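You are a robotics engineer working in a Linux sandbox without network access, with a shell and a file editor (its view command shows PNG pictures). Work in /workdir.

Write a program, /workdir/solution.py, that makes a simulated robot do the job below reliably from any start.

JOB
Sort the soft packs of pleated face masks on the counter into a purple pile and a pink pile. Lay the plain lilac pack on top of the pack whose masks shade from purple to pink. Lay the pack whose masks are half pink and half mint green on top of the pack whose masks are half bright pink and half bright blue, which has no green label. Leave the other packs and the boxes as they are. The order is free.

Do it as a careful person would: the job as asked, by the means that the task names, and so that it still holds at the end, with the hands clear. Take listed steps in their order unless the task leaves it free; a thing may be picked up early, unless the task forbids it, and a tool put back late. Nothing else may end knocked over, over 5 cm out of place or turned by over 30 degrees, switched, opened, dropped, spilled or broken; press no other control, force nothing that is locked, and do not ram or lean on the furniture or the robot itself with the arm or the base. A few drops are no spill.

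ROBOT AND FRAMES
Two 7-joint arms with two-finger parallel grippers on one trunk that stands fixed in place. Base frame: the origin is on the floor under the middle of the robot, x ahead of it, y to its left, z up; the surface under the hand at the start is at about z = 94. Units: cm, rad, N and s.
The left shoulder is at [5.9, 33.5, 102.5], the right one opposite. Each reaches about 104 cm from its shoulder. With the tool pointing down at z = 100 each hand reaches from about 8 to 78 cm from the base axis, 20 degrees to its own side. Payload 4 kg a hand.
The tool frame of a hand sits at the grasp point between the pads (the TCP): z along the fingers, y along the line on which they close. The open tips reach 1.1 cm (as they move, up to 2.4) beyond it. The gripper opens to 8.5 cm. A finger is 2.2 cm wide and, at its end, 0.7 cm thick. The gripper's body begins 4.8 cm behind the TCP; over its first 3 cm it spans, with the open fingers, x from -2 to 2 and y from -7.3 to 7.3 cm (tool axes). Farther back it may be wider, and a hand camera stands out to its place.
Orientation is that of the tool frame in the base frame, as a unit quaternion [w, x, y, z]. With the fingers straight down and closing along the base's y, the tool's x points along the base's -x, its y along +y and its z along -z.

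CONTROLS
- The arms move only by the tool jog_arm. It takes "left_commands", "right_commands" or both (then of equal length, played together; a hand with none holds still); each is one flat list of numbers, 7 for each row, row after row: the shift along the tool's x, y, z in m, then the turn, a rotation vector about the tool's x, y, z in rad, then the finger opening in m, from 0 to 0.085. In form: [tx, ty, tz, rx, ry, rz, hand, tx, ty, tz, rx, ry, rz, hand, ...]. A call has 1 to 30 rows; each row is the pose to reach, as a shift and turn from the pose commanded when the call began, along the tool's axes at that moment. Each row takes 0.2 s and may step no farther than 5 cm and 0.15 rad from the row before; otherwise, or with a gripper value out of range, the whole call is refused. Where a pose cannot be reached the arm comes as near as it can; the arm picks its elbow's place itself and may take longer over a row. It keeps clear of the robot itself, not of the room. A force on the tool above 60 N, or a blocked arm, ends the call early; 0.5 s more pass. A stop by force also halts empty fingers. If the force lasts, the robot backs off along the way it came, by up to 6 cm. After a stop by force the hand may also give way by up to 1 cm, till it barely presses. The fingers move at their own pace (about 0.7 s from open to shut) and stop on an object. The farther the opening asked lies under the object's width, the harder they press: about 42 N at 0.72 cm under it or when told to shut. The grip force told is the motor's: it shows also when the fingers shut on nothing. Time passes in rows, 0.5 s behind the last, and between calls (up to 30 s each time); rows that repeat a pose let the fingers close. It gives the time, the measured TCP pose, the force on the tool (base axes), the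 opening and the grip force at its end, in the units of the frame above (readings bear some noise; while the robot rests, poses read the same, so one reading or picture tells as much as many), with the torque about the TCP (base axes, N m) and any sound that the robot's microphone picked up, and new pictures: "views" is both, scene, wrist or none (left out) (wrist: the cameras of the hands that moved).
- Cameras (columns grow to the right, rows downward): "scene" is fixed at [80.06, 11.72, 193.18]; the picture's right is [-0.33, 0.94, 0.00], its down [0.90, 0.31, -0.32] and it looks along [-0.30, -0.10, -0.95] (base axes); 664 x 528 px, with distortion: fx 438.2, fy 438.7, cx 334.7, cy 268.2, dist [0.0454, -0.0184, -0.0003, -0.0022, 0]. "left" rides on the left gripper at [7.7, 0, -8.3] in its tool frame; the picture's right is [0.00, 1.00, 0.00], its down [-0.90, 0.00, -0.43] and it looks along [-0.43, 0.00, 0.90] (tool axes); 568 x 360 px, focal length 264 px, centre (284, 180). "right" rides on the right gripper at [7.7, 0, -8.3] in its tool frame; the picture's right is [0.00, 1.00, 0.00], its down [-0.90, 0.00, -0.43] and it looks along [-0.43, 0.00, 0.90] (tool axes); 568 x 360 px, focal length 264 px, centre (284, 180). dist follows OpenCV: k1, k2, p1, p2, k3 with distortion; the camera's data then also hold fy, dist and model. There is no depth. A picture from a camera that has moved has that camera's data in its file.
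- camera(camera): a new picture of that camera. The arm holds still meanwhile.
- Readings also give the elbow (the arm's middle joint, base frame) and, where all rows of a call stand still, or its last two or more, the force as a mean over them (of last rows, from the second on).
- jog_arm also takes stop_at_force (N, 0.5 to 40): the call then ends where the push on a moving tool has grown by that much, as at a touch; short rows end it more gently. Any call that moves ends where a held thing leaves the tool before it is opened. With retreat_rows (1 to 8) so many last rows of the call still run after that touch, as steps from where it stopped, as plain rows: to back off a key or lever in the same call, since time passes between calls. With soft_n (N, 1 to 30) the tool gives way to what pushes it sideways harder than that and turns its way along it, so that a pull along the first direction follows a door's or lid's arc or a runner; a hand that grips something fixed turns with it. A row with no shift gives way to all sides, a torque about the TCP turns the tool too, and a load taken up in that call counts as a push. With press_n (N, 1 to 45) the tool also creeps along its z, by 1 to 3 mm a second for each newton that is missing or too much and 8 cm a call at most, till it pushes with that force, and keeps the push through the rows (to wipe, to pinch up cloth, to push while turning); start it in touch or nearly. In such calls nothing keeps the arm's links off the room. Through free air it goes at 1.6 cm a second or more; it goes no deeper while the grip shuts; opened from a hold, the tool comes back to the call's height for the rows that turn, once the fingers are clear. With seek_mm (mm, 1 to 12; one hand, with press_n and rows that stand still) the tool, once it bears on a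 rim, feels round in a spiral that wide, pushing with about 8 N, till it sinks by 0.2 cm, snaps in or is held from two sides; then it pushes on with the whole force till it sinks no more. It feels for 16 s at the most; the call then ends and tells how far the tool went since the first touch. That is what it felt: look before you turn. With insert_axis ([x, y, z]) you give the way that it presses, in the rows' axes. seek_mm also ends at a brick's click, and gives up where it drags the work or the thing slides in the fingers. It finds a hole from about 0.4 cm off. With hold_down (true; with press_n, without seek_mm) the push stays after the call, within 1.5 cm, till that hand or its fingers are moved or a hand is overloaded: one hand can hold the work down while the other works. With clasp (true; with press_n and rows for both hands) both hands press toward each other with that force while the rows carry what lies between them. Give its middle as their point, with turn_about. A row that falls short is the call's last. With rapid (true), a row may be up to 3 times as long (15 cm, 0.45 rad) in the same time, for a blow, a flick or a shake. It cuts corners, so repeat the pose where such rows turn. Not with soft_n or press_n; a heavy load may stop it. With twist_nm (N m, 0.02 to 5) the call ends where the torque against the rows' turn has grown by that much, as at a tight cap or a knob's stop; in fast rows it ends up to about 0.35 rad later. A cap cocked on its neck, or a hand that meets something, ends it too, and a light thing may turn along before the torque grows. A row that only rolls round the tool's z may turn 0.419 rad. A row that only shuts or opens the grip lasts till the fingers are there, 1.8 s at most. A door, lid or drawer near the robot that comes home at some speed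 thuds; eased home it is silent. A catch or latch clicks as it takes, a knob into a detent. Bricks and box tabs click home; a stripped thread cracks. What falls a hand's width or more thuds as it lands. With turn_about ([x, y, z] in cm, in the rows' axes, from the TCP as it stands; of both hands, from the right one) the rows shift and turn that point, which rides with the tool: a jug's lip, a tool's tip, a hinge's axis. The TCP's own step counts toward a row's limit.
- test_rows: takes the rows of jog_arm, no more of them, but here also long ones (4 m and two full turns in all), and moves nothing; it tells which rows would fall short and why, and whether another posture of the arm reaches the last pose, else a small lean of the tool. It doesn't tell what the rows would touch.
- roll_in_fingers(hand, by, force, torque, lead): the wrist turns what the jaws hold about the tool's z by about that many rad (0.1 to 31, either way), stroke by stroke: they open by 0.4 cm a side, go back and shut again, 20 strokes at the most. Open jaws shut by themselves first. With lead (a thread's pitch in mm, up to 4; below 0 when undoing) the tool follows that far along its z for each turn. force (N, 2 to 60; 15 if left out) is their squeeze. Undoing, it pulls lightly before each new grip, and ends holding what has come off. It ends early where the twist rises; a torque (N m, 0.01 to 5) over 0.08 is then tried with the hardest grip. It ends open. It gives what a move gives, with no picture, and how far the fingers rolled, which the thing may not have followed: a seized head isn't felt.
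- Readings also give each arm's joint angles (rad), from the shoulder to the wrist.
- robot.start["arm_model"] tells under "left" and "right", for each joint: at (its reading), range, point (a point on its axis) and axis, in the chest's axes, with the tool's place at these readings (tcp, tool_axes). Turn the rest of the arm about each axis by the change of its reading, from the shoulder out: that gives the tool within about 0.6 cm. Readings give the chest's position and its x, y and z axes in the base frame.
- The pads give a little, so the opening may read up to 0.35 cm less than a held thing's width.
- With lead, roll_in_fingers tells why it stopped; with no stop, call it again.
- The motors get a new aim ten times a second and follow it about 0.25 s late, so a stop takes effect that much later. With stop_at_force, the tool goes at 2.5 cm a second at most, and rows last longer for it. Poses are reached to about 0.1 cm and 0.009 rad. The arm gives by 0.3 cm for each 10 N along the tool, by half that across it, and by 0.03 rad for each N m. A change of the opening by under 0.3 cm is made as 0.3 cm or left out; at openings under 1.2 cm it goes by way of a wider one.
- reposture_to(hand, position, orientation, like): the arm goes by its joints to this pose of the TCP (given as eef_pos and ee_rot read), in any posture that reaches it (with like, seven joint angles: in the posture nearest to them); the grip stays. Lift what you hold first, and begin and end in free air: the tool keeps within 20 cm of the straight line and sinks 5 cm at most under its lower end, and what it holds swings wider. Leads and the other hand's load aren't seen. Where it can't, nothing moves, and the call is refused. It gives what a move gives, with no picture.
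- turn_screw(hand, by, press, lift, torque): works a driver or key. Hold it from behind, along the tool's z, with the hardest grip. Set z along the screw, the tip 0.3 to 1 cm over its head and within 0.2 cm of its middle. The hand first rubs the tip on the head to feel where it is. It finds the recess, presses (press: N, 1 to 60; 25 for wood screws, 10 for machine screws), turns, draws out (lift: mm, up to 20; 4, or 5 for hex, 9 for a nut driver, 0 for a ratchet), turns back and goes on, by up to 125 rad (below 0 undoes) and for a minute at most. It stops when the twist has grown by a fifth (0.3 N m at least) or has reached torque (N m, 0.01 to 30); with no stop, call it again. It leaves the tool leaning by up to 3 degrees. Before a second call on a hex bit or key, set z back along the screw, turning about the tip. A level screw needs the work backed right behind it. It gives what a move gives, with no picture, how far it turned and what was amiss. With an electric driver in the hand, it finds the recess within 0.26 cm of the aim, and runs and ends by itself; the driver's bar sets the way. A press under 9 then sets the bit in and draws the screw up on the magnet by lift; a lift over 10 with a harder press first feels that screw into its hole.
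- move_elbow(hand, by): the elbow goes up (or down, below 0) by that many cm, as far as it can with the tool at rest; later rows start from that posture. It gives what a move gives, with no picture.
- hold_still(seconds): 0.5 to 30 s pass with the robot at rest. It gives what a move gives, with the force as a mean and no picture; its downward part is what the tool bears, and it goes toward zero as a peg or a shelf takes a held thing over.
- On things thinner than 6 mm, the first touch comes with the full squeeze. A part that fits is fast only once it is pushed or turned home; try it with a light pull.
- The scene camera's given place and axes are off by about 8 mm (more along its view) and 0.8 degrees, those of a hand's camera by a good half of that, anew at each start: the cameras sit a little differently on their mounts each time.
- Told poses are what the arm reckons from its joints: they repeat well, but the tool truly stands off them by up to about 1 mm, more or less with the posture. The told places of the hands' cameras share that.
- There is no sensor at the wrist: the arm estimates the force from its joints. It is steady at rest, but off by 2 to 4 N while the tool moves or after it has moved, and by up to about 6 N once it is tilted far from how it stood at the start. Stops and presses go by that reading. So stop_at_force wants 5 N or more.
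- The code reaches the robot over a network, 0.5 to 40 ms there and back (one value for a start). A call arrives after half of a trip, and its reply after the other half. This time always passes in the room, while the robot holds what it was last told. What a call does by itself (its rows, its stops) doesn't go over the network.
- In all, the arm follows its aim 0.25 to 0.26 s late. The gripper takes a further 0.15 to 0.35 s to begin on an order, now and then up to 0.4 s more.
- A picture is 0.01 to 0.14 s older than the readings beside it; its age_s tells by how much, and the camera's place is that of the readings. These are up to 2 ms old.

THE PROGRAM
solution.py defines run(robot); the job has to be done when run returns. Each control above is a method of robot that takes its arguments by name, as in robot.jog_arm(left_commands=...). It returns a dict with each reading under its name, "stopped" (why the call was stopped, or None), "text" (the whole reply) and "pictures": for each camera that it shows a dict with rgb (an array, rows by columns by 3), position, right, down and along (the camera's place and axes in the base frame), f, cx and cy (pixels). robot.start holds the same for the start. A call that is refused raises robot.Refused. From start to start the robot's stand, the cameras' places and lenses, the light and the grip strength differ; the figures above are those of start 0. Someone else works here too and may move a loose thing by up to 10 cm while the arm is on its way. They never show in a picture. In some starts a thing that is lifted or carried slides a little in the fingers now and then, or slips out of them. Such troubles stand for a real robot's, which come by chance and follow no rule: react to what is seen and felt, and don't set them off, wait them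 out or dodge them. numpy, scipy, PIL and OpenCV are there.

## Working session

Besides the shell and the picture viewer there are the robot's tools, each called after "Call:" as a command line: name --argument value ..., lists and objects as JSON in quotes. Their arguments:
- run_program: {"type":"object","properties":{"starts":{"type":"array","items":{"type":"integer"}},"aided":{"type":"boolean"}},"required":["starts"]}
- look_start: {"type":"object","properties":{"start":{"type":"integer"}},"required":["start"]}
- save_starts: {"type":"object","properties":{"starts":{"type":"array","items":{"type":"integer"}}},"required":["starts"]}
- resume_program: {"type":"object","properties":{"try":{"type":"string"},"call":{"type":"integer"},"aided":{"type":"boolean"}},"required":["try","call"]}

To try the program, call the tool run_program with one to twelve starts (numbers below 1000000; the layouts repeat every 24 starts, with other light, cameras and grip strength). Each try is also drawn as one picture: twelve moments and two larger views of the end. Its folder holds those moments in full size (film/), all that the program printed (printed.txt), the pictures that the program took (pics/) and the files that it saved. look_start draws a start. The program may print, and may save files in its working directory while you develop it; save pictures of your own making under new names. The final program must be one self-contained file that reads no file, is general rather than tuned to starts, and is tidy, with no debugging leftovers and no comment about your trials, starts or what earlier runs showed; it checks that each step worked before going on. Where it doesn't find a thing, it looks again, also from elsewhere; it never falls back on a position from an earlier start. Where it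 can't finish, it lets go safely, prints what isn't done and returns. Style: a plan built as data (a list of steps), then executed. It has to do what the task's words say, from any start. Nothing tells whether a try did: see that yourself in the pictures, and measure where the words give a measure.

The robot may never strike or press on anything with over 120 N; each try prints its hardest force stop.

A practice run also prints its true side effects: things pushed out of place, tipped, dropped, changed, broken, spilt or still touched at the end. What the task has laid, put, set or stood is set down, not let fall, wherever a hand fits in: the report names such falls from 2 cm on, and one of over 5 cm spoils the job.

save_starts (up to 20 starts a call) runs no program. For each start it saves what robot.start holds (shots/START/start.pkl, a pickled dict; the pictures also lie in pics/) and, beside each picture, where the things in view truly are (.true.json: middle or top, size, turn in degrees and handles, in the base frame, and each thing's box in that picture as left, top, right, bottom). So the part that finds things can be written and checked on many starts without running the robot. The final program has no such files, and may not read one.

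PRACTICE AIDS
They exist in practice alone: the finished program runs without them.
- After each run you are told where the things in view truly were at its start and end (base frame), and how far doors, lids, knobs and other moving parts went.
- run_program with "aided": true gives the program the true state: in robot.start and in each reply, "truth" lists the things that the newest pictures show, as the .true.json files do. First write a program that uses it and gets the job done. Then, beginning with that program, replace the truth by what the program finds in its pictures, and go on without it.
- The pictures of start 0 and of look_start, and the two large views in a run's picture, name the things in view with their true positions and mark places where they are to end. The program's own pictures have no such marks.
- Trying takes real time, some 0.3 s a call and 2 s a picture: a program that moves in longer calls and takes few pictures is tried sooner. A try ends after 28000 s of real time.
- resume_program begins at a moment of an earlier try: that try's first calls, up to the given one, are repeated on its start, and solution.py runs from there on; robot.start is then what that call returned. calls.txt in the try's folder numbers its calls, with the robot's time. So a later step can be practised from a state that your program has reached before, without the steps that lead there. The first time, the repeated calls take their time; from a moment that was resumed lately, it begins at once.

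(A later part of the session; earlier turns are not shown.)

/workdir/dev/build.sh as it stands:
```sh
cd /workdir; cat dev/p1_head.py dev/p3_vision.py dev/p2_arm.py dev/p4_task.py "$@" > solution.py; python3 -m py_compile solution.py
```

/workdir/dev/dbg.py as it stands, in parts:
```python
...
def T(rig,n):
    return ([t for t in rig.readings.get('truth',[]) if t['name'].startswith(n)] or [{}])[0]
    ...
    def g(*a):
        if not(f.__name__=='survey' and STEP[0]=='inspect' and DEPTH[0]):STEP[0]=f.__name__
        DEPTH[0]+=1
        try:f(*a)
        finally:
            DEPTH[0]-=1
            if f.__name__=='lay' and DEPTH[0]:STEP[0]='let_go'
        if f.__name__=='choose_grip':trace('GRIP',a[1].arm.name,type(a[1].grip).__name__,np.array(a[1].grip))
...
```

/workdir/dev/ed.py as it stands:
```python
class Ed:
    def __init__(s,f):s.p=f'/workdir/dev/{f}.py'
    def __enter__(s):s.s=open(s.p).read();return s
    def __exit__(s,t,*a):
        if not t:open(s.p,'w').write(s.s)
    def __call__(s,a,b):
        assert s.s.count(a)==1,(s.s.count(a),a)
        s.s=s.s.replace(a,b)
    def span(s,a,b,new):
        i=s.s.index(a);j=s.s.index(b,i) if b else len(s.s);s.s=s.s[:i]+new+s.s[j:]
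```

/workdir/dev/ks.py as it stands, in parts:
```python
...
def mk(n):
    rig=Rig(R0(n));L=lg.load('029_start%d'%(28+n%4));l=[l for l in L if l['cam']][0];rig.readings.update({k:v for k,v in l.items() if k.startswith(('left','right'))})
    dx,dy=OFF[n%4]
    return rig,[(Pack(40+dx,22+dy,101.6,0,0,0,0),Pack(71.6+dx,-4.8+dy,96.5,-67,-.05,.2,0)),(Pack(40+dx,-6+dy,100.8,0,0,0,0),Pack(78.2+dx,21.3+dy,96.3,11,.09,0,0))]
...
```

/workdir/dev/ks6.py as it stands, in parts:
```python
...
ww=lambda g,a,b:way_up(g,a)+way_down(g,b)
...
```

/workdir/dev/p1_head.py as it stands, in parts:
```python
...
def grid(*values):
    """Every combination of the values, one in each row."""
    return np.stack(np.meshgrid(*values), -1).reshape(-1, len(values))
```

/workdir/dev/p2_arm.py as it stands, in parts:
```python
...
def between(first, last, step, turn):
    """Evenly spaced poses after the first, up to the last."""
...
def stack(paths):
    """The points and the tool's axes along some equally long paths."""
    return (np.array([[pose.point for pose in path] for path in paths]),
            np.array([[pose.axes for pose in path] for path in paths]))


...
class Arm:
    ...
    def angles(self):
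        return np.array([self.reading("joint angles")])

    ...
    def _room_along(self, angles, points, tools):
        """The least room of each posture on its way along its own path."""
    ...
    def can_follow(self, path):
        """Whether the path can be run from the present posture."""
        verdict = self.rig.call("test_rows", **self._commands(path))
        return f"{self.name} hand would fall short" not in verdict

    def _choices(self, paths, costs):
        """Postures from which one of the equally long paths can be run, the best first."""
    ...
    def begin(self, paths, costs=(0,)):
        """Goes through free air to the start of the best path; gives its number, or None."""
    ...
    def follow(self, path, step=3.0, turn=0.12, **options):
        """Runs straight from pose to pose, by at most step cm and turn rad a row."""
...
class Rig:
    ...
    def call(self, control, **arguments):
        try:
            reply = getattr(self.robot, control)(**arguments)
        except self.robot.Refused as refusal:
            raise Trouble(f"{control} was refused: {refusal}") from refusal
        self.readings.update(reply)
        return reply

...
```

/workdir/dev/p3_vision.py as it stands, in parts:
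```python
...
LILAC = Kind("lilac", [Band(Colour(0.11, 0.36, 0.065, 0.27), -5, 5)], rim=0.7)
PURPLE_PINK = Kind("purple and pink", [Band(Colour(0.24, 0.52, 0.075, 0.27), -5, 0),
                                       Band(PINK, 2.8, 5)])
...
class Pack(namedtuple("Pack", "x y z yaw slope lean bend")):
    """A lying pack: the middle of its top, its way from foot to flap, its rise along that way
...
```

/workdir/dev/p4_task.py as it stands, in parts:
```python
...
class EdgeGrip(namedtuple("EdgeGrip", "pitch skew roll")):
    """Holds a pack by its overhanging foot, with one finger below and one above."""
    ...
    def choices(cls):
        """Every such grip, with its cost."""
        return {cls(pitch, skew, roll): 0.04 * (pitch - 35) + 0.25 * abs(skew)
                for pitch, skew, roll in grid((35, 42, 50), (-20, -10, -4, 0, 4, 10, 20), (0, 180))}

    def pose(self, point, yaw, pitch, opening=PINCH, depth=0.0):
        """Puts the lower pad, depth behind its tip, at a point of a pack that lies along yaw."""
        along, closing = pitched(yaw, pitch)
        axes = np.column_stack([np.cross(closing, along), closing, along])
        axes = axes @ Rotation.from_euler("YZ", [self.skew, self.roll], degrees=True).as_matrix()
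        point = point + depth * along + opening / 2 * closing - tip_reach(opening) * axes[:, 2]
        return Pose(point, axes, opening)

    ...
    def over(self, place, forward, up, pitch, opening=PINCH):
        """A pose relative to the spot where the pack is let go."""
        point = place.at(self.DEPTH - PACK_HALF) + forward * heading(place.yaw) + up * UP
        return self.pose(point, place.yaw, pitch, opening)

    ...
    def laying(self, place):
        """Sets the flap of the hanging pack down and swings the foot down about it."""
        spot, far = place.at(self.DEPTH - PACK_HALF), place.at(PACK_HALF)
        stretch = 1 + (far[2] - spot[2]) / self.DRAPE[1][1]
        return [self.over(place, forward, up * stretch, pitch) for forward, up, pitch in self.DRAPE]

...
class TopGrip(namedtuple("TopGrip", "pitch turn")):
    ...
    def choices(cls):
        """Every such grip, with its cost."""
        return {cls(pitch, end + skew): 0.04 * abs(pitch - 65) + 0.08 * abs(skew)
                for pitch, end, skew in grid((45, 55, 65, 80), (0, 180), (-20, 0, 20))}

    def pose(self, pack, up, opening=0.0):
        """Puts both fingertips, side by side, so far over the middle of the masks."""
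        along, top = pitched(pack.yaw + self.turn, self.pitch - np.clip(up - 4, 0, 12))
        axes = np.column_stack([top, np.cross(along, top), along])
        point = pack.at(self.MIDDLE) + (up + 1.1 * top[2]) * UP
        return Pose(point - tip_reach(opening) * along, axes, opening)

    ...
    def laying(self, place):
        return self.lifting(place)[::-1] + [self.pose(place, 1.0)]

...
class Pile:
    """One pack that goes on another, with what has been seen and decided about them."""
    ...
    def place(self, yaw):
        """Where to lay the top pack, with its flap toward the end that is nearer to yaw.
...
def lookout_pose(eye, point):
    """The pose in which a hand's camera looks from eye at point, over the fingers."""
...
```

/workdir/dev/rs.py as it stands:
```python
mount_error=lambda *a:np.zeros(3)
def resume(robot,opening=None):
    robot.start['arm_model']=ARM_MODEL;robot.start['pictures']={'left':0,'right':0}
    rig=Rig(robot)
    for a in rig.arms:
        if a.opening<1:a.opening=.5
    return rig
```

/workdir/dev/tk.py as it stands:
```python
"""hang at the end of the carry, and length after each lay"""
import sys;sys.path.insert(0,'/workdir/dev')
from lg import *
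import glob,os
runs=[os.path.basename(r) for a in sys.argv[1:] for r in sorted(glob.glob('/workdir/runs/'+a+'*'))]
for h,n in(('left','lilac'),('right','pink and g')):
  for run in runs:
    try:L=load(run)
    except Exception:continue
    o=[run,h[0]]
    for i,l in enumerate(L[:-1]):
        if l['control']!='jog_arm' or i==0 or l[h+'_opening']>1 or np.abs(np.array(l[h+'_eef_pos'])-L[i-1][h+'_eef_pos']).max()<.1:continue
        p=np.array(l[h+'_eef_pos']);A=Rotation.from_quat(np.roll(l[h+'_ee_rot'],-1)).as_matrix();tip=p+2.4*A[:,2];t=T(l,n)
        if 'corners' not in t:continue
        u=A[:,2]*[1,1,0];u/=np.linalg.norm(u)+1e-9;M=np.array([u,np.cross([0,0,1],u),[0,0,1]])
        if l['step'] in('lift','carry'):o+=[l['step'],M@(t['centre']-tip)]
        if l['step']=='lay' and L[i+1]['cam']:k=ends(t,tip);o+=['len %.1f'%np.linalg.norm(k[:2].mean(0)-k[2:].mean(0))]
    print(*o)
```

Call:
run_program --starts '[70,61,58,66,62,55,57,59]' --aided true

```text
start 70: the program ran to its end; ended at 120 s after 64 calls; force stops 0; side effects: none; picture: runs/054_start70/film.png
truly, at the start (base frame, cm): lilac mask pack middle [45.0, 17.0, 101.3], turned -90.0 degrees; purple and pink mask pack middle [76.6, -9.8, 96.2], turned 23.0 degrees; pink and green mask pack middle [45.1, -11.0, 100.5], turned -90.0 degrees; pink and blue mask pack middle [83.2, 16.3, 96.0], turned 101.0 degrees; soap box middle [43.5, 17.0, 99.1], turned -90.0 degrees; pink sweets box middle [43.5, -11.0, 96.7], turned 0.0 degrees; berry chew bar middle [43.0, -11.0, 95.2], turned -1.0 degrees; soap box middle [43.5, 17.0, 95.7], turned -90.0 degrees; berry chew bar middle [45.5, -11.0, 95.2], turned 0.0 degrees; soap box middle [50.5, 17.0, 99.1], turned -90.0 degrees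; berry chew bar middle [48.0, -11.0, 95.2], turned 1.0 degrees; soap box middle [50.5, 17.0, 95.7], turned -90.0 degrees; kitchen scale tare button middle [50.9, 37.5, 95.9], slid to -0.0 (shut 0.0, open 0.2); kitchen scale middle [59.5, 43.0, 94.9], turned -90.0 degrees
truly, at the end (base frame, cm): lilac mask pack middle [76.5, -9.8, 97.9]; purple and pink mask pack middle [76.4, -9.9, 96.1], turned 24.0 degrees; pink and green mask pack middle [83.3, 16.8, 97.0]; pink and blue mask pack middle [83.0, 16.6, 95.9], turned 100.0 degrees; kitchen scale tare button middle [50.9, 37.5, 95.9], slid to -0.0 (shut 0.0, open 0.2); kitchen scale middle [59.5, 43.0, 94.9], turned -90.0 degrees; soap box middle [43.5, 17.0, 99.1], turned -90.0 degrees; soap box middle [50.5, 17.0, 99.1], turned -90.0 degrees; soap box middle [43.5, 17.0, 95.7], turned -90.0 degrees; soap box middle [50.5, 17.0, 95.7], turned -90.0 degrees; pink sweets box middle [43.5, -11.0, 96.7], turned 0.0 degrees
truly, parts that move: kitchen scale tare button slides from 0 (shut) to 2 (open) mm: -0 at the start, -0 to -0 on the way, -0 at the end
Done: the lilac pack on the purple and pink pack.
Done: the pink and green pack on the pink and blue pack.

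start 61: the program ran to its end; ended at 141 s after 79 calls; force stops 0; side effects: none; picture: runs/054_start61/film.png
truly, at the start (base frame, cm): lilac mask pack middle [35.0, 17.0, 101.3], turned -90.0 degrees; purple and pink mask pack middle [66.6, -9.8, 96.2], turned 23.0 degrees; pink and green mask pack middle [35.1, -11.0, 100.5], turned -90.0 degrees; pink and blue mask pack middle [73.2, 16.3, 96.0], turned 101.0 degrees; berry chew bar middle [38.0, -11.0, 95.2], turned 1.0 degrees; berry chew bar middle [35.5, -11.0, 95.2], turned 0.0 degrees; pink sweets box middle [33.5, -11.0, 96.7], turned 0.0 degrees; berry chew bar middle [33.0, -11.0, 95.2], turned -1.0 degrees; soap box middle [40.5, 17.0, 99.1], turned -90.0 degrees; soap box middle [40.5, 17.0, 95.7], turned -90.0 degrees; kitchen scale tare button middle [40.9, 37.5, 95.9], slid to -0.0 (shut 0.0, open 0.2); green-label mask pack middle [67.0, -2.1, 95.5], turned 6.0 degrees; kitchen scale middle [49.5, 43.0, 94.9], turned -90.0 degrees; kids mask pack middle [78.2, -11.2, 96.4], turned 128.0 degrees; kids mask pack middle [73.7, -42.8, 94.6], turned 76.0 degrees; green-label mask pack middle [69.4, 27.8, 95.2], turned 95.0 degrees
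truly, at the end (base frame, cm): lilac mask pack middle [64.8, -10.7, 96.9]; purple and pink mask pack middle [66.5, -9.8, 95.9]; pink and green mask pack middle [74.5, 15.2, 97.1]; pink and blue mask pack middle [73.0, 16.5, 95.9], turned 100.0 degrees; kitchen scale tare button middle [40.9, 37.5, 95.9], slid to -0.0 (shut 0.0, open 0.2); kitchen scale middle [49.5, 43.0, 94.9], turned -90.0 degrees; soap box middle [40.5, 17.0, 99.1], turned -90.0 degrees; soap box middle [33.5, 17.0, 99.1], turned -90.0 degrees; soap box middle [40.5, 17.0, 95.7], turned -90.0 degrees
truly, parts that move: kitchen scale tare button slides from 0 (shut) to 2 (open) mm: -0 at the start, -0 to -0 on the way, -0 at the end
Done: the lilac pack on the purple and pink pack.
Done: the pink and green pack on the pink and blue pack.

start 58: the program ran to its end; ended at 133 s after 72 calls; force stops 0; side effects: none; picture: runs/054_start58/film.png
truly, at the start (base frame, cm): lilac mask pack middle [45.0, 17.0, 101.3], turned -90.0 degrees; purple and pink mask pack middle [76.6, -9.8, 96.2], turned 23.0 degrees; pink and green mask pack middle [45.1, -11.0, 100.5], turned -90.0 degrees; pink and blue mask pack middle [83.2, 16.3, 96.0], turned 101.0 degrees; pink sweets box middle [43.5, -11.0, 96.7], turned 0.0 degrees; soap box middle [43.5, 17.0, 99.1], turned -90.0 degrees; berry chew bar middle [45.5, -11.0, 95.2], turned 0.0 degrees; berry chew bar middle [48.0, -11.0, 95.2], turned 1.0 degrees; soap box middle [43.5, 17.0, 95.7], turned -90.0 degrees; soap box middle [50.5, 17.0, 99.1], turned -90.0 degrees; soap box middle [50.5, 17.0, 95.7], turned -90.0 degrees; kitchen scale tare button middle [50.9, 37.5, 95.9], slid to -0.0 (shut 0.0, open 0.2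); kitchen scale middle [59.5, 43.0, 94.9], turned -90.0 degrees
truly, at the end (base frame, cm): lilac mask pack middle [76.8, -10.5, 97.8]; purple and pink mask pack middle [76.3, -9.9, 96.1], turned 24.0 degrees; pink and green mask pack middle [83.6, 16.3, 97.0]; pink and blue mask pack middle [83.1, 16.6, 95.9], turned 99.0 degrees; kitchen scale tare button middle [50.9, 37.5, 95.9], slid to -0.0 (shut 0.0, open 0.2); kitchen scale middle [59.5, 43.0, 94.9], turned -90.0 degrees; soap box middle [43.5, 17.0, 99.1], turned -90.0 degrees; soap box middle [50.5, 17.0, 99.1], turned -90.0 degrees; soap box middle [43.5, 17.0, 95.7], turned -90.0 degrees; soap box middle [50.5, 17.0, 95.7], turned -90.0 degrees; pink sweets box middle [43.5, -11.0, 96.7], turned 0.0 degrees
truly, parts that move: kitchen scale tare button slides from 0 (shut) to 2 (open) mm: -0 at the start, -0 to -0 on the way, -0 at the end
Done: the lilac pack on the purple and pink pack.
Done: the pink and green pack on the pink and blue pack.

start 66: the program ran to its end; ended at 115 s after 66 calls; force stops 0; side effects: none; picture: runs/054_start66/film.png
truly, at the start (base frame, cm): lilac mask pack middle [45.0, 17.0, 101.3], turned -90.0 degrees; purple and pink mask pack middle [76.6, -9.8, 96.2], turned 23.0 degrees; pink and green mask pack middle [45.1, -11.0, 100.5], turned -90.0 degrees; pink and blue mask pack middle [83.2, 16.3, 96.0], turned 101.0 degrees; soap box middle [43.5, 17.0, 99.1], turned -90.0 degrees; soap box middle [50.5, 17.0, 99.1], turned -90.0 degrees; soap box middle [43.5, 17.0, 95.7], turned -90.0 degrees; pink sweets box middle [43.5, -11.0, 96.7], turned 0.0 degrees; soap box middle [50.5, 17.0, 95.7], turned -90.0 degrees; berry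 chew bar middle [45.5, -11.0, 95.2], turned 0.0 degrees; berry chew bar middle [48.0, -11.0, 95.2], turned 1.0 degrees; kitchen scale tare button middle [50.9, 37.5, 95.9], slid to -0.0 (shut 0.0, open 0.2); kitchen scale middle [59.5, 43.0, 94.9], turned -90.0 degrees; green-label mask pack middle [77.0, -2.1, 95.5], turned 6.0 degrees; green-label mask pack middle [79.4, 27.8, 95.2], turned 95.0 degrees
truly, at the end (base frame, cm): lilac mask pack middle [76.8, -11.1, 97.3]; purple and pink mask pack middle [76.3, -9.9, 96.1], turned 24.0 degrees; pink and green mask pack middle [83.1, 15.9, 97.0]; pink and blue mask pack middle [83.0, 16.6, 95.9], turned 101.0 degrees; kitchen scale tare button middle [50.9, 37.5, 95.9], slid to -0.0 (shut 0.0, open 0.2); kitchen scale middle [59.5, 43.0, 94.9], turned -90.0 degrees; soap box middle [43.5, 17.0, 99.1], turned -90.0 degrees; soap box middle [50.5, 17.0, 99.1], turned -90.0 degrees; soap box middle [43.5, 17.0, 95.7], turned -90.0 degrees; soap box middle [50.5, 17.0, 95.7], turned -90.0 degrees; pink sweets box middle [43.5, -11.0, 96.7], turned 0.0 degrees
truly, parts that move: kitchen scale tare button slides from 0 (shut) to 2 (open) mm: -0 at the start, -0 to -0 on the way, -0 at the end
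Done: the lilac pack on the purple and pink pack.
Done: the pink and green pack on the pink and blue pack.

start 62: the program ran to its end; ended at 119 s after 65 calls; force stops 0; side effects: none; picture: runs/054_start62/film.png
truly, at the start (base frame, cm): lilac mask pack middle [45.0, 17.0, 101.3], turned -90.0 degrees; purple and pink mask pack middle [76.6, -9.8, 96.2], turned 23.0 degrees; pink and green mask pack middle [45.1, -11.0, 100.5], turned -90.0 degrees; pink and blue mask pack middle [83.2, 16.3, 96.0], turned 101.0 degrees; soap box middle [43.5, 17.0, 99.1], turned -90.0 degrees; soap box middle [43.5, 17.0, 95.7], turned -90.0 degrees; soap box middle [50.5, 17.0, 99.1], turned -90.0 degrees; pink sweets box middle [43.5, -11.0, 96.7], turned 0.0 degrees; soap box middle [50.5, 17.0, 95.7], turned -90.0 degrees; berry chew bar middle [45.5, -11.0, 95.2], turned 0.0 degrees; berry chew bar middle [48.0, -11.0, 95.2], turned 1.0 degrees; kitchen scale tare button middle [50.9, 37.5, 95.9], slid to -0.0 (shut 0.0, open 0.2); kitchen scale middle [59.5, 43.0, 94.9], turned -90.0 degrees
truly, at the end (base frame, cm): lilac mask pack middle [75.5, -10.8, 97.0]; purple and pink mask pack middle [76.6, -9.8, 96.0]; pink and green mask pack middle [84.3, 17.2, 97.0]; pink and blue mask pack middle [83.2, 16.3, 95.9], turned 100.0 degrees; kitchen scale tare button middle [50.9, 37.5, 95.9], slid to -0.0 (shut 0.0, open 0.2); kitchen scale middle [59.5, 43.0, 94.9], turned -90.0 degrees; soap box middle [43.5, 17.0, 99.1], turned -90.0 degrees; soap box middle [50.5, 17.0, 99.1], turned -90.0 degrees; soap box middle [43.5, 17.0, 95.7], turned -90.0 degrees; soap box middle [50.5, 17.0, 95.7], turned -90.0 degrees; pink sweets box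 middle [43.5, -11.0, 96.7], turned 0.0 degrees
truly, parts that move: kitchen scale tare button slides from 0 (shut) to 2 (open) mm: -0 at the start, -0 to -0 on the way, -0 at the end
Done: the lilac pack on the purple and pink pack.
Done: the pink and green pack on the pink and blue pack.

start 55: the program ran to its end; ended at 113 s after 65 calls; force stops 0; side effects: none; picture: runs/054_start55/film.png
truly, at the start (base frame, cm): lilac mask pack middle [40.0, 17.0, 101.3], turned -90.0 degrees; purple and pink mask pack middle [71.6, -9.8, 96.2], turned 23.0 degrees; pink and green mask pack middle [40.1, -11.0, 100.5], turned -90.0 degrees; pink and blue mask pack middle [78.2, 16.3, 96.0], turned 101.0 degrees; soap box middle [38.5, 17.0, 99.1], turned -90.0 degrees; soap box middle [45.5, 17.0, 99.1], turned -90.0 degrees; soap box middle [38.5, 17.0, 95.7], turned -90.0 degrees; soap box middle [45.5, 17.0, 95.7], turned -90.0 degrees; pink sweets box middle [38.5, -11.0, 96.7], turned 0.0 degrees; kitchen scale tare button middle [45.9, 37.5, 95.9], slid to -0.0 (shut 0.0, open 0.2); berry chew bar middle [40.5, -11.0, 95.2], turned 0.0 degrees; berry chew bar middle [43.0, -11.0, 95.2], turned 1.0 degrees; kitchen scale middle [54.5, 43.0, 94.9], turned -90.0 degrees; green-label mask pack middle [74.4, 27.8, 95.2], turned 95.0 degrees; green-label mask pack middle [72.0, -2.1, 95.5], turned 6.0 degrees
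truly, at the end (base frame, cm): lilac mask pack middle [71.5, -10.4, 97.6]; purple and pink mask pack middle [71.4, -9.9, 96.1], turned 24.0 degrees; pink and green mask pack middle [80.0, 15.8, 97.2]; pink and blue mask pack middle [78.0, 16.6, 95.9], turned 100.0 degrees; kitchen scale tare button middle [45.9, 37.5, 95.9], slid to -0.0 (shut 0.0, open 0.2); kitchen scale middle [54.5, 43.0, 94.9], turned -90.0 degrees; soap box middle [45.5, 17.0, 99.1], turned -90.0 degrees; soap box middle [38.5, 17.0, 99.1], turned -90.0 degrees; soap box middle [45.5, 17.0, 95.7], turned -90.0 degrees; soap box middle [38.5, 17.0, 95.7], turned -90.0 degrees; pink sweets box middle [38.5, -11.0, 96.7], turned 0.0 degrees
truly, parts that move: kitchen scale tare button slides from 0 (shut) to 2 (open) mm: -0 at the start, -0 to -0 on the way, -0 at the end
Done: the lilac pack on the purple and pink pack.
Done: the pink and green pack on the pink and blue pack.

start 57: the program ran to its end; ended at 115 s after 66 calls; force stops 0; side effects: none; picture: runs/054_start57/film.png
truly, at the start (base frame, cm): lilac mask pack middle [35.0, 17.0, 101.3], turned -90.0 degrees; purple and pink mask pack middle [66.6, -9.8, 96.2], turned 23.0 degrees; pink and green mask pack middle [35.1, -11.0, 100.5], turned -90.0 degrees; pink and blue mask pack middle [73.2, 16.3, 96.0], turned 101.0 degrees; soap box middle [40.5, 17.0, 99.1], turned -90.0 degrees; soap box middle [33.5, 17.0, 99.1], turned -90.0 degrees; soap box middle [40.5, 17.0, 95.7], turned -90.0 degrees; soap box middle [33.5, 17.0, 95.7], turned -90.0 degrees; pink sweets box middle [33.5, -11.0, 96.7], turned 0.0 degrees; kitchen scale tare button middle [40.9, 37.5, 95.9], slid to -0.0 (shut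 0.0, open 0.2); kitchen scale middle [49.5, 43.0, 94.9], turned -90.0 degrees; green-label mask pack middle [69.4, 27.8, 95.2], turned 95.0 degrees; green-label mask pack middle [67.0, -2.1, 95.5], turned 6.0 degrees; kids mask pack middle [78.2, -11.2, 96.4], turned 128.0 degrees; kids mask pack middle [73.7, -42.8, 94.6], turned 76.0 degrees; white mask pack middle [82.1, 18.7, 95.8], turned -170.0 degrees
truly, at the end (base frame, cm): lilac mask pack middle [66.3, -10.1, 96.5]; purple and pink mask pack middle [66.6, -9.7, 95.3]; pink and green mask pack middle [74.1, 15.5, 96.4]; pink and blue mask pack middle [72.2, 16.0, 95.2]; kitchen scale tare button middle [40.9, 37.5, 95.9], slid to -0.0 (shut 0.0, open 0.2); kitchen scale middle [49.5, 43.0, 94.9], turned -90.0 degrees; soap box middle [40.5, 17.0, 99.1], turned -90.0 degrees; soap box middle [33.5, 17.0, 99.1], turned -90.0 degrees; soap box middle [40.5, 17.0, 95.7], turned -90.0 degrees; soap box middle [33.5, 17.0, 95.7], turned -90.0 degrees
truly, parts that move: kitchen scale tare button slides from 0 (shut) to 2 (open) mm: -0 at the start, -0 to -0 on the way, -0 at the end
Done: the lilac pack on the purple and pink pack.
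Done: the pink and green pack on the pink and blue pack.

start 59: the program ran to its end; ended at 119 s after 66 calls; force stops 0; side effects: none; picture: runs/054_start59/film.png
truly, at the start (base frame, cm): lilac mask pack middle [40.0, 17.0, 101.3], turned -90.0 degrees; purple and pink mask pack middle [71.6, -9.8, 96.2], turned 23.0 degrees; pink and green mask pack middle [40.1, -11.0, 100.5], turned -90.0 degrees; pink and blue mask pack middle [78.2, 16.3, 96.0], turned 101.0 degrees; soap box middle [38.5, 17.0, 99.1], turned -90.0 degrees; soap box middle [45.5, 17.0, 99.1], turned -90.0 degrees; pink sweets box middle [38.5, -11.0, 96.7], turned 0.0 degrees; berry chew bar middle [43.0, -11.0, 95.2], turned 1.0 degrees; berry chew bar middle [40.5, -11.0, 95.2], turned 0.0 degrees; berry chew bar middle [38.0, -11.0, 95.2], turned -1.0 degrees; soap box middle [38.5, 17.0, 95.7], turned -90.0 degrees; soap box middle [45.5, 17.0, 95.7], turned -90.0 degrees; kitchen scale tare button middle [45.9, 37.5, 95.9], slid to -0.0 (shut 0.0, open 0.2); kitchen scale middle [54.5, 43.0, 94.9], turned -90.0 degrees; green-label mask pack middle [72.0, -2.1, 95.5], turned 6.0 degrees; green-label mask pack middle [74.4, 27.8, 95.2], turned 95.0 degrees
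truly, at the end (base frame, cm): lilac mask pack middle [68.5, -9.8, 97.2]; purple and pink mask pack middle [70.9, -9.8, 95.9], turned 25.0 degrees; pink and green mask pack middle [79.1, 15.8, 96.4]; pink and blue mask pack middle [77.9, 16.4, 95.3]; kitchen scale tare button middle [45.9, 37.5, 95.9], slid to -0.0 (shut 0.0, open 0.2); kitchen scale middle [54.5, 43.0, 94.9], turned -90.0 degrees; soap box middle [45.5, 17.0, 99.1], turned -90.0 degrees; soap box middle [38.5, 17.0, 99.1], turned -90.0 degrees; soap box middle [45.5, 17.0, 95.7], turned -90.0 degrees; soap box middle [38.5, 17.0, 95.7], turned -90.0 degrees; pink sweets box middle [38.5, -11.0, 96.7], turned 0.0 degrees
truly, parts that move: kitchen scale tare button slides from 0 (shut) to 2 (open) mm: -0 at the start, -0 to -0 on the way, -0 at the end
Done: the lilac pack on the purple and pink pack.
Done: the pink and green pack on the pink and blue pack.
```

```bash
cd /workdir; python3 dev/tk.py 054 | head -8; python3 dev/ly.py 054; for r in 57 59; do grep -E "purple|blue|let_go|^[0-9]+ lay" runs/054_start$r/trace.txt | cut -c1-140; done
```

```text
054_start55 l lift [ 2.8  0.4 -9.2] carry [ 2.8 -0.1 -9.1] len 20.9
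054_start57 l lift [ 2.9 -0.5 -9.1] carry [ 2.6 -0.7 -9.1] len 20.9
054_start58 l lift [  2.1  -0.5 -10.6] carry [  2.4  -0.3 -10.6] len 21.3
054_start59 l lift [ 3.1 -0.8 -8.8] carry [ 2.7 -0.9 -8.8] len 21.0
054_start61 l lift [ 2.6 -0.6 -9.6] carry [ 2.4 -0.5 -9.3] len 21.0
054_start62 l lift [ 3.3 -0.9 -9.3] carry [ 3.5 -0.8 -9.3] len 21.0
054_start66 l lift [ 3.6 -1.1 -8.8] carry [ 3.8 -0.8 -8.8] len 24.5
054_start70 l lift [ 2.8  0.  -9.1] carry [ 2.9 -0.3 -9. ] len 20.9
054_start55 l [ 42   0 180] | d 2.9 p 7 | lay d 2.7 p -0 e -0.3 0.1 -5 | END 0.3 -0.0 -5
054_start57 l [ 50   0 180] | d 3.0 p -3 | lay d 2.8 p 2 e -0.5 -0.2 -5 | END 0.3 -0.4 -5
054_start58 l [ 42   0 180] | d 2.0 p -4 | lay d 1.1 p 2 e 0.5 0.4 -5 | END 0.7 0.3 -6
054_start59 l [ 42   0 180] | d 2.9 p -6 | lay d 2.8 p -8 e -0.8 -1.3 -14 | END -0.8 -1.9 -14
054_start61 l [ 42   0 180] | d 2.6 p -5 | lay d 2.5 p -7 e -0.4 -1.0 -13 | END 0.1 -1.9 -13
054_start62 l [ 42   0 180] | d 2.6 p -2 | lay d 2.5 p -2 e -0.2 -0.9 -8 | END 0.5 -1.3 -9
054_start66 l [ 42   0 180] | d 2.7 p -6 | lay d 2.7 p 3 e 0.3 0.5 -2 | END 1.4 -0.0 -2
054_start70 l [ 42   0 180] | d 3.0 p 1 | lay d 2.7 p 0 e -0.7 0.3 -4 | END -0.2 0.2 -3
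054_start55 r [35  0  0] | d 2.8 p 2 | lay d 2.2 p 5 e 1.3 -1.2 -4 | END 1.9 -1.2 -3
054_start57 r [42  0  0] | d 2.7 p -1 | lay d 2.4 p 4 e 1.2 -1.0 -7 | END 1.8 -0.9 -6
054_start58 r [35  0  0] | d 3.3 p 15 | lay d 3.2 p 19 e -1.3 -4.2 -20 | lay d 3.4 p 21 e 0.5 -0.3 -2 | END 0.4 -0.4 -2
054_start59 r [35  0  0] | d 3.1 p -1 | lay d 2.9 p 0 e 0.6 -1.0 1 | END 1.2 -0.8 1
054_start61 r [35  0  0] | d 2.8 p -10 | lay d 3.1 p -20 e -0.7 4.0 23 | lay d 2.8 p -5 e -0.3 -4.2 -18 | lay d 2.3 p 1 e 0.9 -1.5 -6 | END 1.2 -1.6 -6
054_start62 r [35  0  0] | d 2.7 p -5 | lay d 2.1 p -3 e 1.1 0.5 4 | END 1.3 0.7 4
054_start66 r [35  0  0] | d 3.1 p -2 | lay d 2.9 p -2 e -0.1 -0.7 3 | END -0.0 -0.7 4
054_start70 r [35  0  0] | d 3.2 p 4 | lay d 2.8 p -3 e 0.0 0.1 5 | END 0.4 0.1 5
   fit 6 purple and pink [ 66.5  -9.8  95.9 112.9] [ 0.07 -0.21 -0.22  9.    0.84  0.77] foot [ 71.29 -21.29  96.04]
   fit 22 purple and pink [ 66.3  -9.9  95.9 112.2] [ 0.07 -0.21 -0.22  9.    0.04  0.8 ] foot [ 70.95 -21.4   96.04]
24 lay jog_ 46.4 left [ 63.   1. 100.] op 0.23 F [-1.9, -1.5, 1.0] 
26 let_go jog_ 48.7 left [ 63.5  -0.1 100.9] op 5.02 F [-1.4, -0.8, -1.4] 
27 let_go jog_ 51.0 left [ 62.8   1.  100. ] op 5.02 F [-1.5, -0.3, 0.4] 
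28 let_go jog_ 53.0 left [ 62.    3.2 100.2] op 5.02 F [-2.3, -1.5, -0.6] 
30 let_go jog_ 56.0 left [ 61.1   5.6 118. ] op 5.02 F [-2.1, -0.6, 1.0] 
   fit 36 pink and blue [  73.3   16.4   95.9 -172.2] [-0.08  0.07 -0.09  9.    0.78  0.55] foot [85.67 18.09 97.24]
   fit 52 pink and blue [  72.8   16.2   95.9 -174.3] [-0.08  0.07 -0.09  9.    0.74  0.08] foot [85.2  17.49 97.24]
54 lay jog_ 97.4 right [61.6 14.8 98.7] op 0.15 F [0.5, -4.2, -0.6] 
56 let_go jog_ 99.7 right [62.9 14.9 99.2] op 5.05 F [0.7, -3.6, -0.3] 
57 let_go jog_ 102.0 right [61.5 14.8 98.3] op 5.05 F [-0.5, -3.6, -0.8] 
58 let_go jog_ 104.0 right [59.1 14.6 98.5] op 5.05 F [0.0, -3.5, -1.2] 
60 let_go jog_ 107.0 right [ 56.6  14.2 116.3] op 5.05 F [-0.5, -3.5, -1.2] 
   fit 6 purple and pink [ 71.7 -10.2  96.4 112. ] [ 0.08 -0.19 -0.37  9.    0.7   0.74] foot [ 76.32 -21.58  96.97]
   fit 22 purple and pink [ 71.4 -10.2  96.4 112. ] [ 0.08 -0.19 -0.37  9.    0.07  0.78] foot [ 76.05 -21.58  96.97]
24 lay jog_ 48.6 left [ 68.1   0.9 100.5] op 0.32 F [2.0, -1.1, 0.9] 
26 let_go jog_ 50.9 left [ 68.6  -0.6 101.3] op 5.04 F [3.5, -1.6, -1.6] 
27 let_go jog_ 53.3 left [ 68.    0.8 100.5] op 5.04 F [2.1, -1.1, 1.9] 
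28 let_go jog_ 55.2 left [ 67.2   2.9 100.8] op 5.04 F [1.5, 0.4, 0.5] 
30 let_go jog_ 58.3 left [ 66.4   5.2 118.4] op 5.04 F [2.3, -0.1, 0.5] 
   fit 36 pink and blue [  78.6   16.1   95.9 -168.9] [-0.1   0.04 -0.07  9.    0.77  0.59] foot [90.86 18.46 97.41]
   fit 52 pink and blue [  78.6   16.2   95.9 -169.4] [-0.1   0.04 -0.07  9.    0.79  0.03] foot [90.92 18.48 97.41]
54 lay jog_ 101.2 right [67.5 13.8 98.5] op 0.32 F [0.0, 0.5, 1.0] 
56 let_go jog_ 103.5 right [68.9 14.1 99.2] op 5.0 F [-0.7, 0.5, 1.3] 
57 let_go jog_ 105.8 right [67.5 13.8 98.1] op 5.0 F [-0.4, 0.3, 1.1] 
58 let_go jog_ 107.8 right [65.1 13.4 98.3] op 5.0 F [-1.2, 1.1, 1.7] 
60 let_go jog_ 110.8 right [ 62.9  13.  116.1] op 5.0 F [-2.1, 0.6, -0.1] 
```

```bash
cd /workdir; grep -E " lift | carry |test" runs/054_start58/trace.txt runs/054_start70/trace.txt | cut -c1-120| head -12; cat > dev/xd.py <<'E'
def film(rig,path,name,step=1.2):
    a=rig.arms[0];ims=[]
    def shot():
        rig.call('camera',camera='right');ims.append(cv2.resize(rig.readings['pictures']['right']['rgb'][10:230,170:390,::-1],(330,330)))
        t=T(rig,'lilac');k=np.array(t['corners']);print(a.pose.point,t['centre'],np.linalg.norm(k-np.roll(k,1,0),axis=1).max().round(1))
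    shot()
    for p in path:a.follow([p],step=step,turn=.07);shot()
    while len(ims)%4:ims.append(ims[0]*0)
    cv2.imwrite(name,(255*(np.vstack([np.hstack(ims[i:i+4]) for i in range(0,len(ims),4)])/255)**.6).astype('uint8'))
def run(robot):
    rig=resume(robot);a=rig.arms[0];g=EdgeGrip(42,0,180);p=Pile(LILAC,PURPLE_PINK);p.bottom=Pack(76.5,-9.8,96.7,112.5,.04,-.18,-.32);aim=p.place(-67)
    for eye in((50,-30,120),(48,-32,125),(46,-36,130)):
        if rig.arms[1].begin([[lookout_pose(eye,(79,-13,105))]]) is not None:print(eye);break
    EdgeGrip.DRAPE=[(22,25,12)]+EdgeGrip.DRAPE[2:]
    L=g.laying(aim);print(a.can_follow(L));a.follow(L[:1],step=2.5,turn=.07);film(rig,between(L[0],L[1],2,1)+L[2:],'side.png')
E
sh dev/build.sh dev/dbg.py dev/am.py dev/rs.py dev/xd.py
```

```text
runs/054_start58/trace.txt:   test 9 every row is in reach
runs/054_start58/trace.txt:17 lift jog_ 42.8 left [ 51.9  17.2 127.7] op 0.4 F [-1.1, -0.9, 0.5] 
runs/054_start58/trace.txt:19 carry jog_ 47.4 left [ 78.5 -12.3 123.6] op 0.4 F [-1.2, 1.3, -0.2] 
runs/054_start58/trace.txt:   test 22 every row is in reach
runs/054_start58/trace.txt:   test 39 every row is in reach
runs/054_start58/trace.txt:47 lift jog_ 92.0 right [ 51.6 -10.5 127. ] op 0.16 F [-1.3, 0.1, 2.0] 
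runs/054_start58/trace.txt:49 carry jog_ 96.6 right [ 86.   16.9 125.5] op 0.2 F [-0.5, -0.4, 2.3] 
runs/054_start58/trace.txt:   test 52 every row is in reach
runs/054_start58/trace.txt:   test 55 every row is in reach
runs/054_start58/trace.txt:   test 56 right hand would fall short: row 8 (row 8: joint 4 at its end (1 is at the shoulde
runs/054_start58/trace.txt:   test 57 right hand would fall short: row 8, 9 (row 8: joint 4 at its end (1 is at the shou
runs/054_start70/trace.txt:   test 8 every row is in reach
```

Call:
resume_program --try "054_start70" --call 17 --aided true

```text
start 70: the program ran to its end; ended at 68 s after 26 calls; force stops 0; side effects: masks lilac is still touched; picture: runs/055_start70/film.png
truly, at the start (base frame, cm): lilac mask pack middle [45.0, 17.0, 101.3], turned -90.0 degrees; purple and pink mask pack middle [76.6, -9.8, 96.2], turned 23.0 degrees; pink and green mask pack middle [45.1, -11.0, 100.5], turned -90.0 degrees; pink and blue mask pack middle [83.2, 16.3, 96.0], turned 101.0 degrees; soap box middle [43.5, 17.0, 99.1], turned -90.0 degrees; pink sweets box middle [43.5, -11.0, 96.7], turned 0.0 degrees; berry chew bar middle [43.0, -11.0, 95.2], turned -1.0 degrees; soap box middle [43.5, 17.0, 95.7], turned -90.0 degrees; berry chew bar middle [45.5, -11.0, 95.2], turned 0.0 degrees; soap box middle [50.5, 17.0, 99.1], turned -90.0 degrees; berry chew bar middle [48.0, -11.0, 95.2], turned 1.0 degrees; soap box middle [50.5, 17.0, 95.7], turned -90.0 degrees; kitchen scale tare button middle [50.9, 37.5, 95.9], slid to -0.0 (shut 0.0, open 0.2); kitchen scale middle [59.5, 43.0, 94.9], turned -90.0 degrees
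truly, at the end (base frame, cm): lilac mask pack middle [77.8, -9.4, 97.9]; purple and pink mask pack middle [75.8, -9.7, 96.1], turned 26.0 degrees; pink and green mask pack middle [45.1, -11.0, 100.5], turned -90.0 degrees; pink and blue mask pack middle [83.2, 16.4, 96.0], turned 101.0 degrees; green-label mask pack middle [77.0, -2.0, 95.5], turned 6.0 degrees; white mask pack middle [90.8, 1.5, 95.3], turned -167.0 degrees; kids mask pack middle [88.2, -11.2, 96.5], turned 128.0 degrees; berry chew bar middle [48.0, -11.0, 95.2], turned 1.0 degrees; berry chew bar middle [45.5, -11.0, 95.2], turned 0.0 degrees; pink sweets box middle [43.5, -11.0, 96.7], turned 0.0 degrees; berry chew bar middle [43.0, -11.0, 95.2], turned -1.0 degrees; white mask pack middle [92.1, 18.7, 95.8], turned -170.0 degrees; soap box middle [50.5, 17.0, 99.1], turned -90.0 degrees; soap box middle [50.5, 17.0, 95.7], turned -90.0 degrees; green-label mask pack middle [79.3, 27.8, 95.2], turned 95.0 degrees; soap box middle [43.5, 17.0, 99.1], turned -90.0 degrees
truly, parts that move: kitchen scale tare button slides from 0 (shut) to 2 (open) mm: -0 at the start, -0 to -0 on the way, -0 at the end
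(50, -30, 120)
True
[ 81.3 -18.7 121.5] [83.9, -22.8, 111.8] 23.7
[ 80.5 -17.5 120.8] [83.1, -21.6, 111.0] 23.8
[ 80.  -15.6 119.6] [82.7, -19.5, 109.8] 23.9
[ 79.3 -14.3 118.6] [82.3, -18.5, 108.7] 24.2
[ 78.8 -12.8 117.7] [82.1, -17.5, 107.9] 24.5
[ 78.1 -11.4 116.6] [81.7, -16.5, 106.9] 24.6
[ 77.5  -9.9 115.6] [81.4, -15.5, 106.1] 24.7
[ 76.9  -8.3 114.5] [80.5, -14.8, 105.3] 24.8
[ 75.4  -4.8 111.6] [79.4, -12.4, 103.2] 24.7
[ 74.2  -1.9 107.3] [78.4, -10.7, 100.6] 24.4
[ 73.4   0.1 103.2] [78.0, -9.8, 98.7] 24.6
[ 72.9   1.  100.5] [77.8, -9.4, 97.9] 24.9
```

View /workdir/runs/055_start70/side.png

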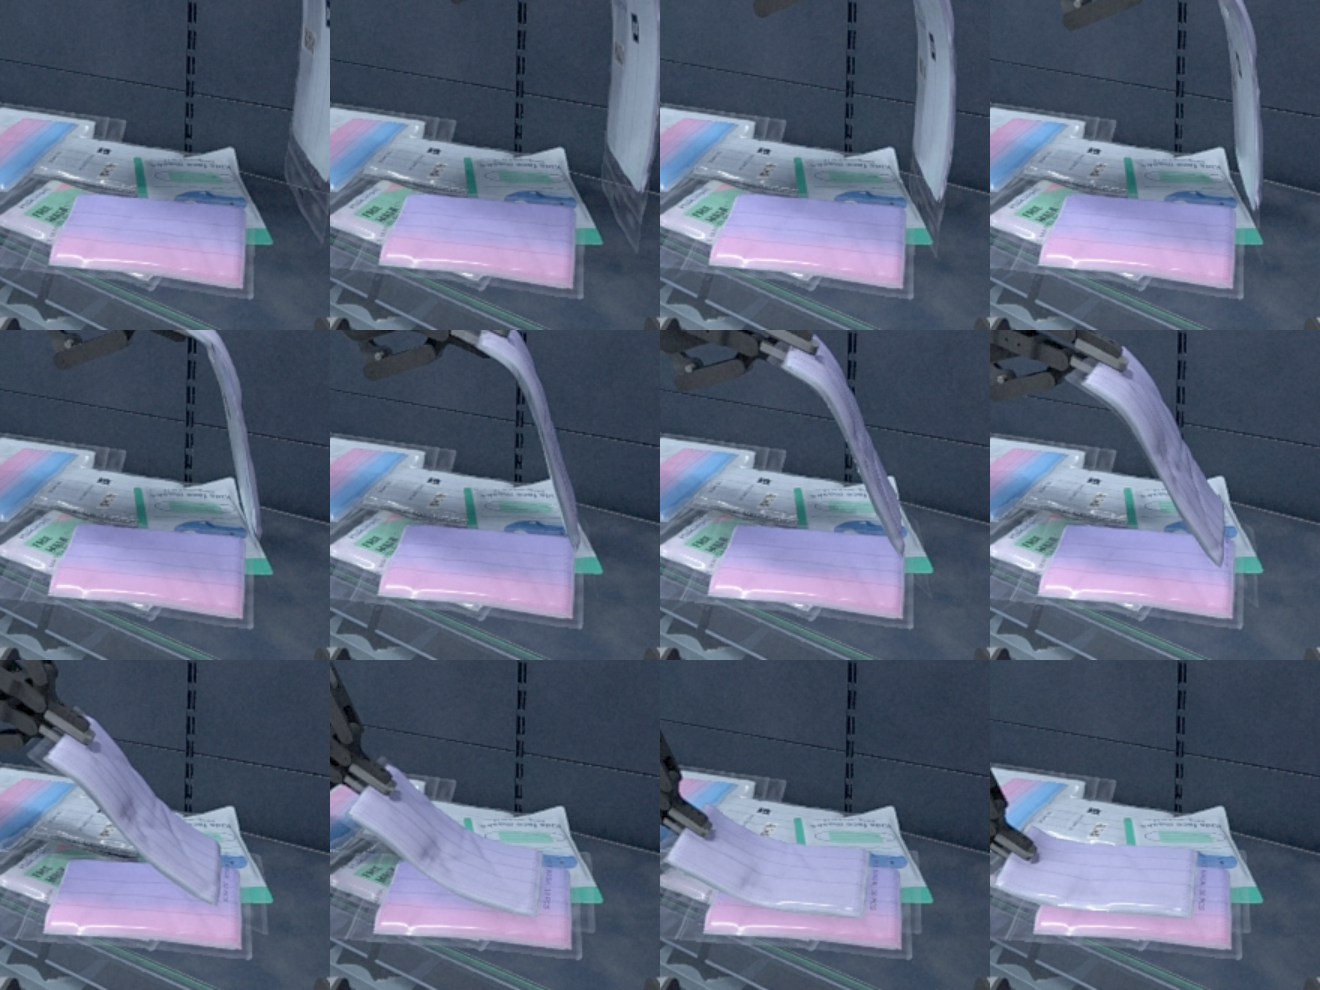

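```bash
cd /workdir/dev; python3 tk.py 054 | tail -8; python3 - <<'E'
from ed import Ed
with Ed('p4_task') as R:
    R('"pitch skew roll")):','"pitch skew roll sweep")):')
    R('''    DRAPE = [(15, 26, 12), (14, 20.5, 15), (10.5, 17, 24), (6.5, 13.5, 32), (3.2, 9, 36),
             (1, 4.5, 38), (0, 1.7, 38)]
''','''    DRAPE = [(15, 20, 16), (10.5, 17, 24), (6.5, 13.5, 32), (3.2, 9, 36), (1, 4.5, 38),
             (0, 1.7, 38)]
''')
    R('''        return {cls(pitch, skew, roll): 0.04 * (pitch - 35) + 0.25 * abs(skew)
                for pitch, skew, roll in grid((35, 42, 50), (-20, -10, -4, 0, 4, 10, 20), (0, 180))}
''','''        grips = map(cls._make, grid((35, 42, 50), (-20, -8, 0, 8, 20), (0, 180), (14.5, 22)))
        return {grip: 0.04 * grip.pitch + 0.25 * (abs(grip.skew) - grip.sweep) for grip in grips}
''')
    R('''        """Sets the flap of the hanging pack down and swings the foot down about it."""
''','''        """Sweeps back, so that the flap trails as it lands, and swings the foot down about it."""
''')
    R('''        stretch = 1 + (far[2] - spot[2]) / self.DRAPE[1][1]
        return [self.over(place, forward, up * stretch, pitch) for forward, up, pitch in self.DRAPE]
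''','''        stretch = 1 + (far[2] - spot[2]) / self.DRAPE[0][1]
        return [self.over(place, forward, up * stretch, pitch)
                for forward, up, pitch in [(self.sweep, 25, 12)] + self.DRAPE]
''')
E
cat > ks8.py <<'E'
from ks6 import *
import time
def job(a):
    n,i=a;rig,J=mk(n);arm=rig.arms[i];o=[]
    for v in range(4):
        t=time.time();G,C=zip(*EdgeGrip.choices().items());paths=[ww(g,*J[i]) for g in G];ch=arm._choices(paths,C)
        if not ch:o.append('none');continue
        c=ch[0];o.append(f'{np.array(G[c.number]).astype(int)} {arm._room_along(c.angles[None],*stack([paths[c.number]]))[0]:.1f} q1 {c.angles[0]:.1f}')
    return f'{n} {arm.name} '+' | '.join(o)+f' {time.time()-t:.1f}'
from multiprocessing import Pool
print(*Pool().map(job,[(n,i) for i in(0,1) for n in range(4)]),sep='\n')
E
time python3 ks8.py
```

```text
054_start55 r lift [ 4.7  0.1 -8.7] carry [ 5.3 -0.9 -8.3] len 24.4
054_start57 r lift [ 5.  -0.5 -8.3] carry [ 5.3 -0.8 -8.3] len 24.4
054_start58 r lift [ 4.4 -2.9 -7.3] carry [ 4.1 -2.9 -7.5] len 24.5 len 24.4
054_start59 r lift [ 4.4 -0.8 -8.1] carry [ 4.8 -0.2 -7.7] len 24.5
054_start61 r lift [ 5.4  1.4 -7.6] carry [ 5.8  2.  -6.6] len 24.7 len 24.6 len 24.7
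054_start62 r lift [ 5.2 -0.3 -8. ] carry [ 4.9 -0.7 -7.8] len 24.8
054_start66 r lift [ 4.  -0.4 -8.4] carry [ 4.2 -0.8 -8.3] len 24.5
054_start70 r lift [ 3.7 -0.8 -8.7] carry [ 3.9  0.1 -8.6] len 24.5
0 left [ 50   0 180  22] 0.5 q1 0.5 | [ 50   0 180  22] 0.5 q1 0.6 | [ 50   0 180  22] 1.7 q1 -1.1 | [ 50   0 180  22] 1.8 q1 -1.0 3.9
1 left [ 42   0 180  22] 2.2 q1 -0.9 | [50  0  0 22] 2.5 q1 -0.9 | [ 42   0 180  22] 2.1 q1 -0.9 | [ 50   0 180  22] 2.6 q1 -0.9 3.4
2 left [ 35   0 180  22] 0.8 q1 0.2 | [ 42   0 180  22] 2.7 q1 -0.8 | [ 42   0 180  22] 2.7 q1 -0.8 | [ 50   0 180  22] 3.1 q1 -1.0 4.8
3 left [50  0  0 22] 2.9 q1 -0.8 | [50  0  0 22] 3.0 q1 -0.8 | [50  0  0 22] 3.1 q1 -0.8 | [ 50   0 180  22] 3.0 q1 -0.8 4.8
0 right [50  0  0 14] 2.2 q1 0.6 | [50  0  0 14] 2.2 q1 0.3 | [50  0  0 14] 2.2 q1 0.5 | [50  0  0 14] 2.2 q1 0.2 4.5
1 right [50  0  0 22] 2.9 q1 0.7 | [50  0  0 22] 2.9 q1 0.4 | [50  0  0 22] 2.9 q1 0.4 | [50  0  0 22] 2.7 q1 -0.4 5.0
2 right [35  0  0 14] 3.2 q1 0.5 | [35  0  0 14] 4.4 q1 0.6 | [35  0  0 14] 3.0 q1 0.4 | [35  0  0 14] 4.4 q1 0.6 4.9
3 right [35  0  0 14] 3.3 q1 1.7 | [35  0  0 14] 3.3 q1 1.8 | [35  0  0 14] 3.3 q1 1.7 | [35  0  0 14] 3.3 q1 1.5 5.2
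real	1m15.940s
user	2m16.108s
sys	0m9.607s
```

```bash
cd /workdir; sh dev/build.sh dev/dbg.py
```

```text
(no output)
```

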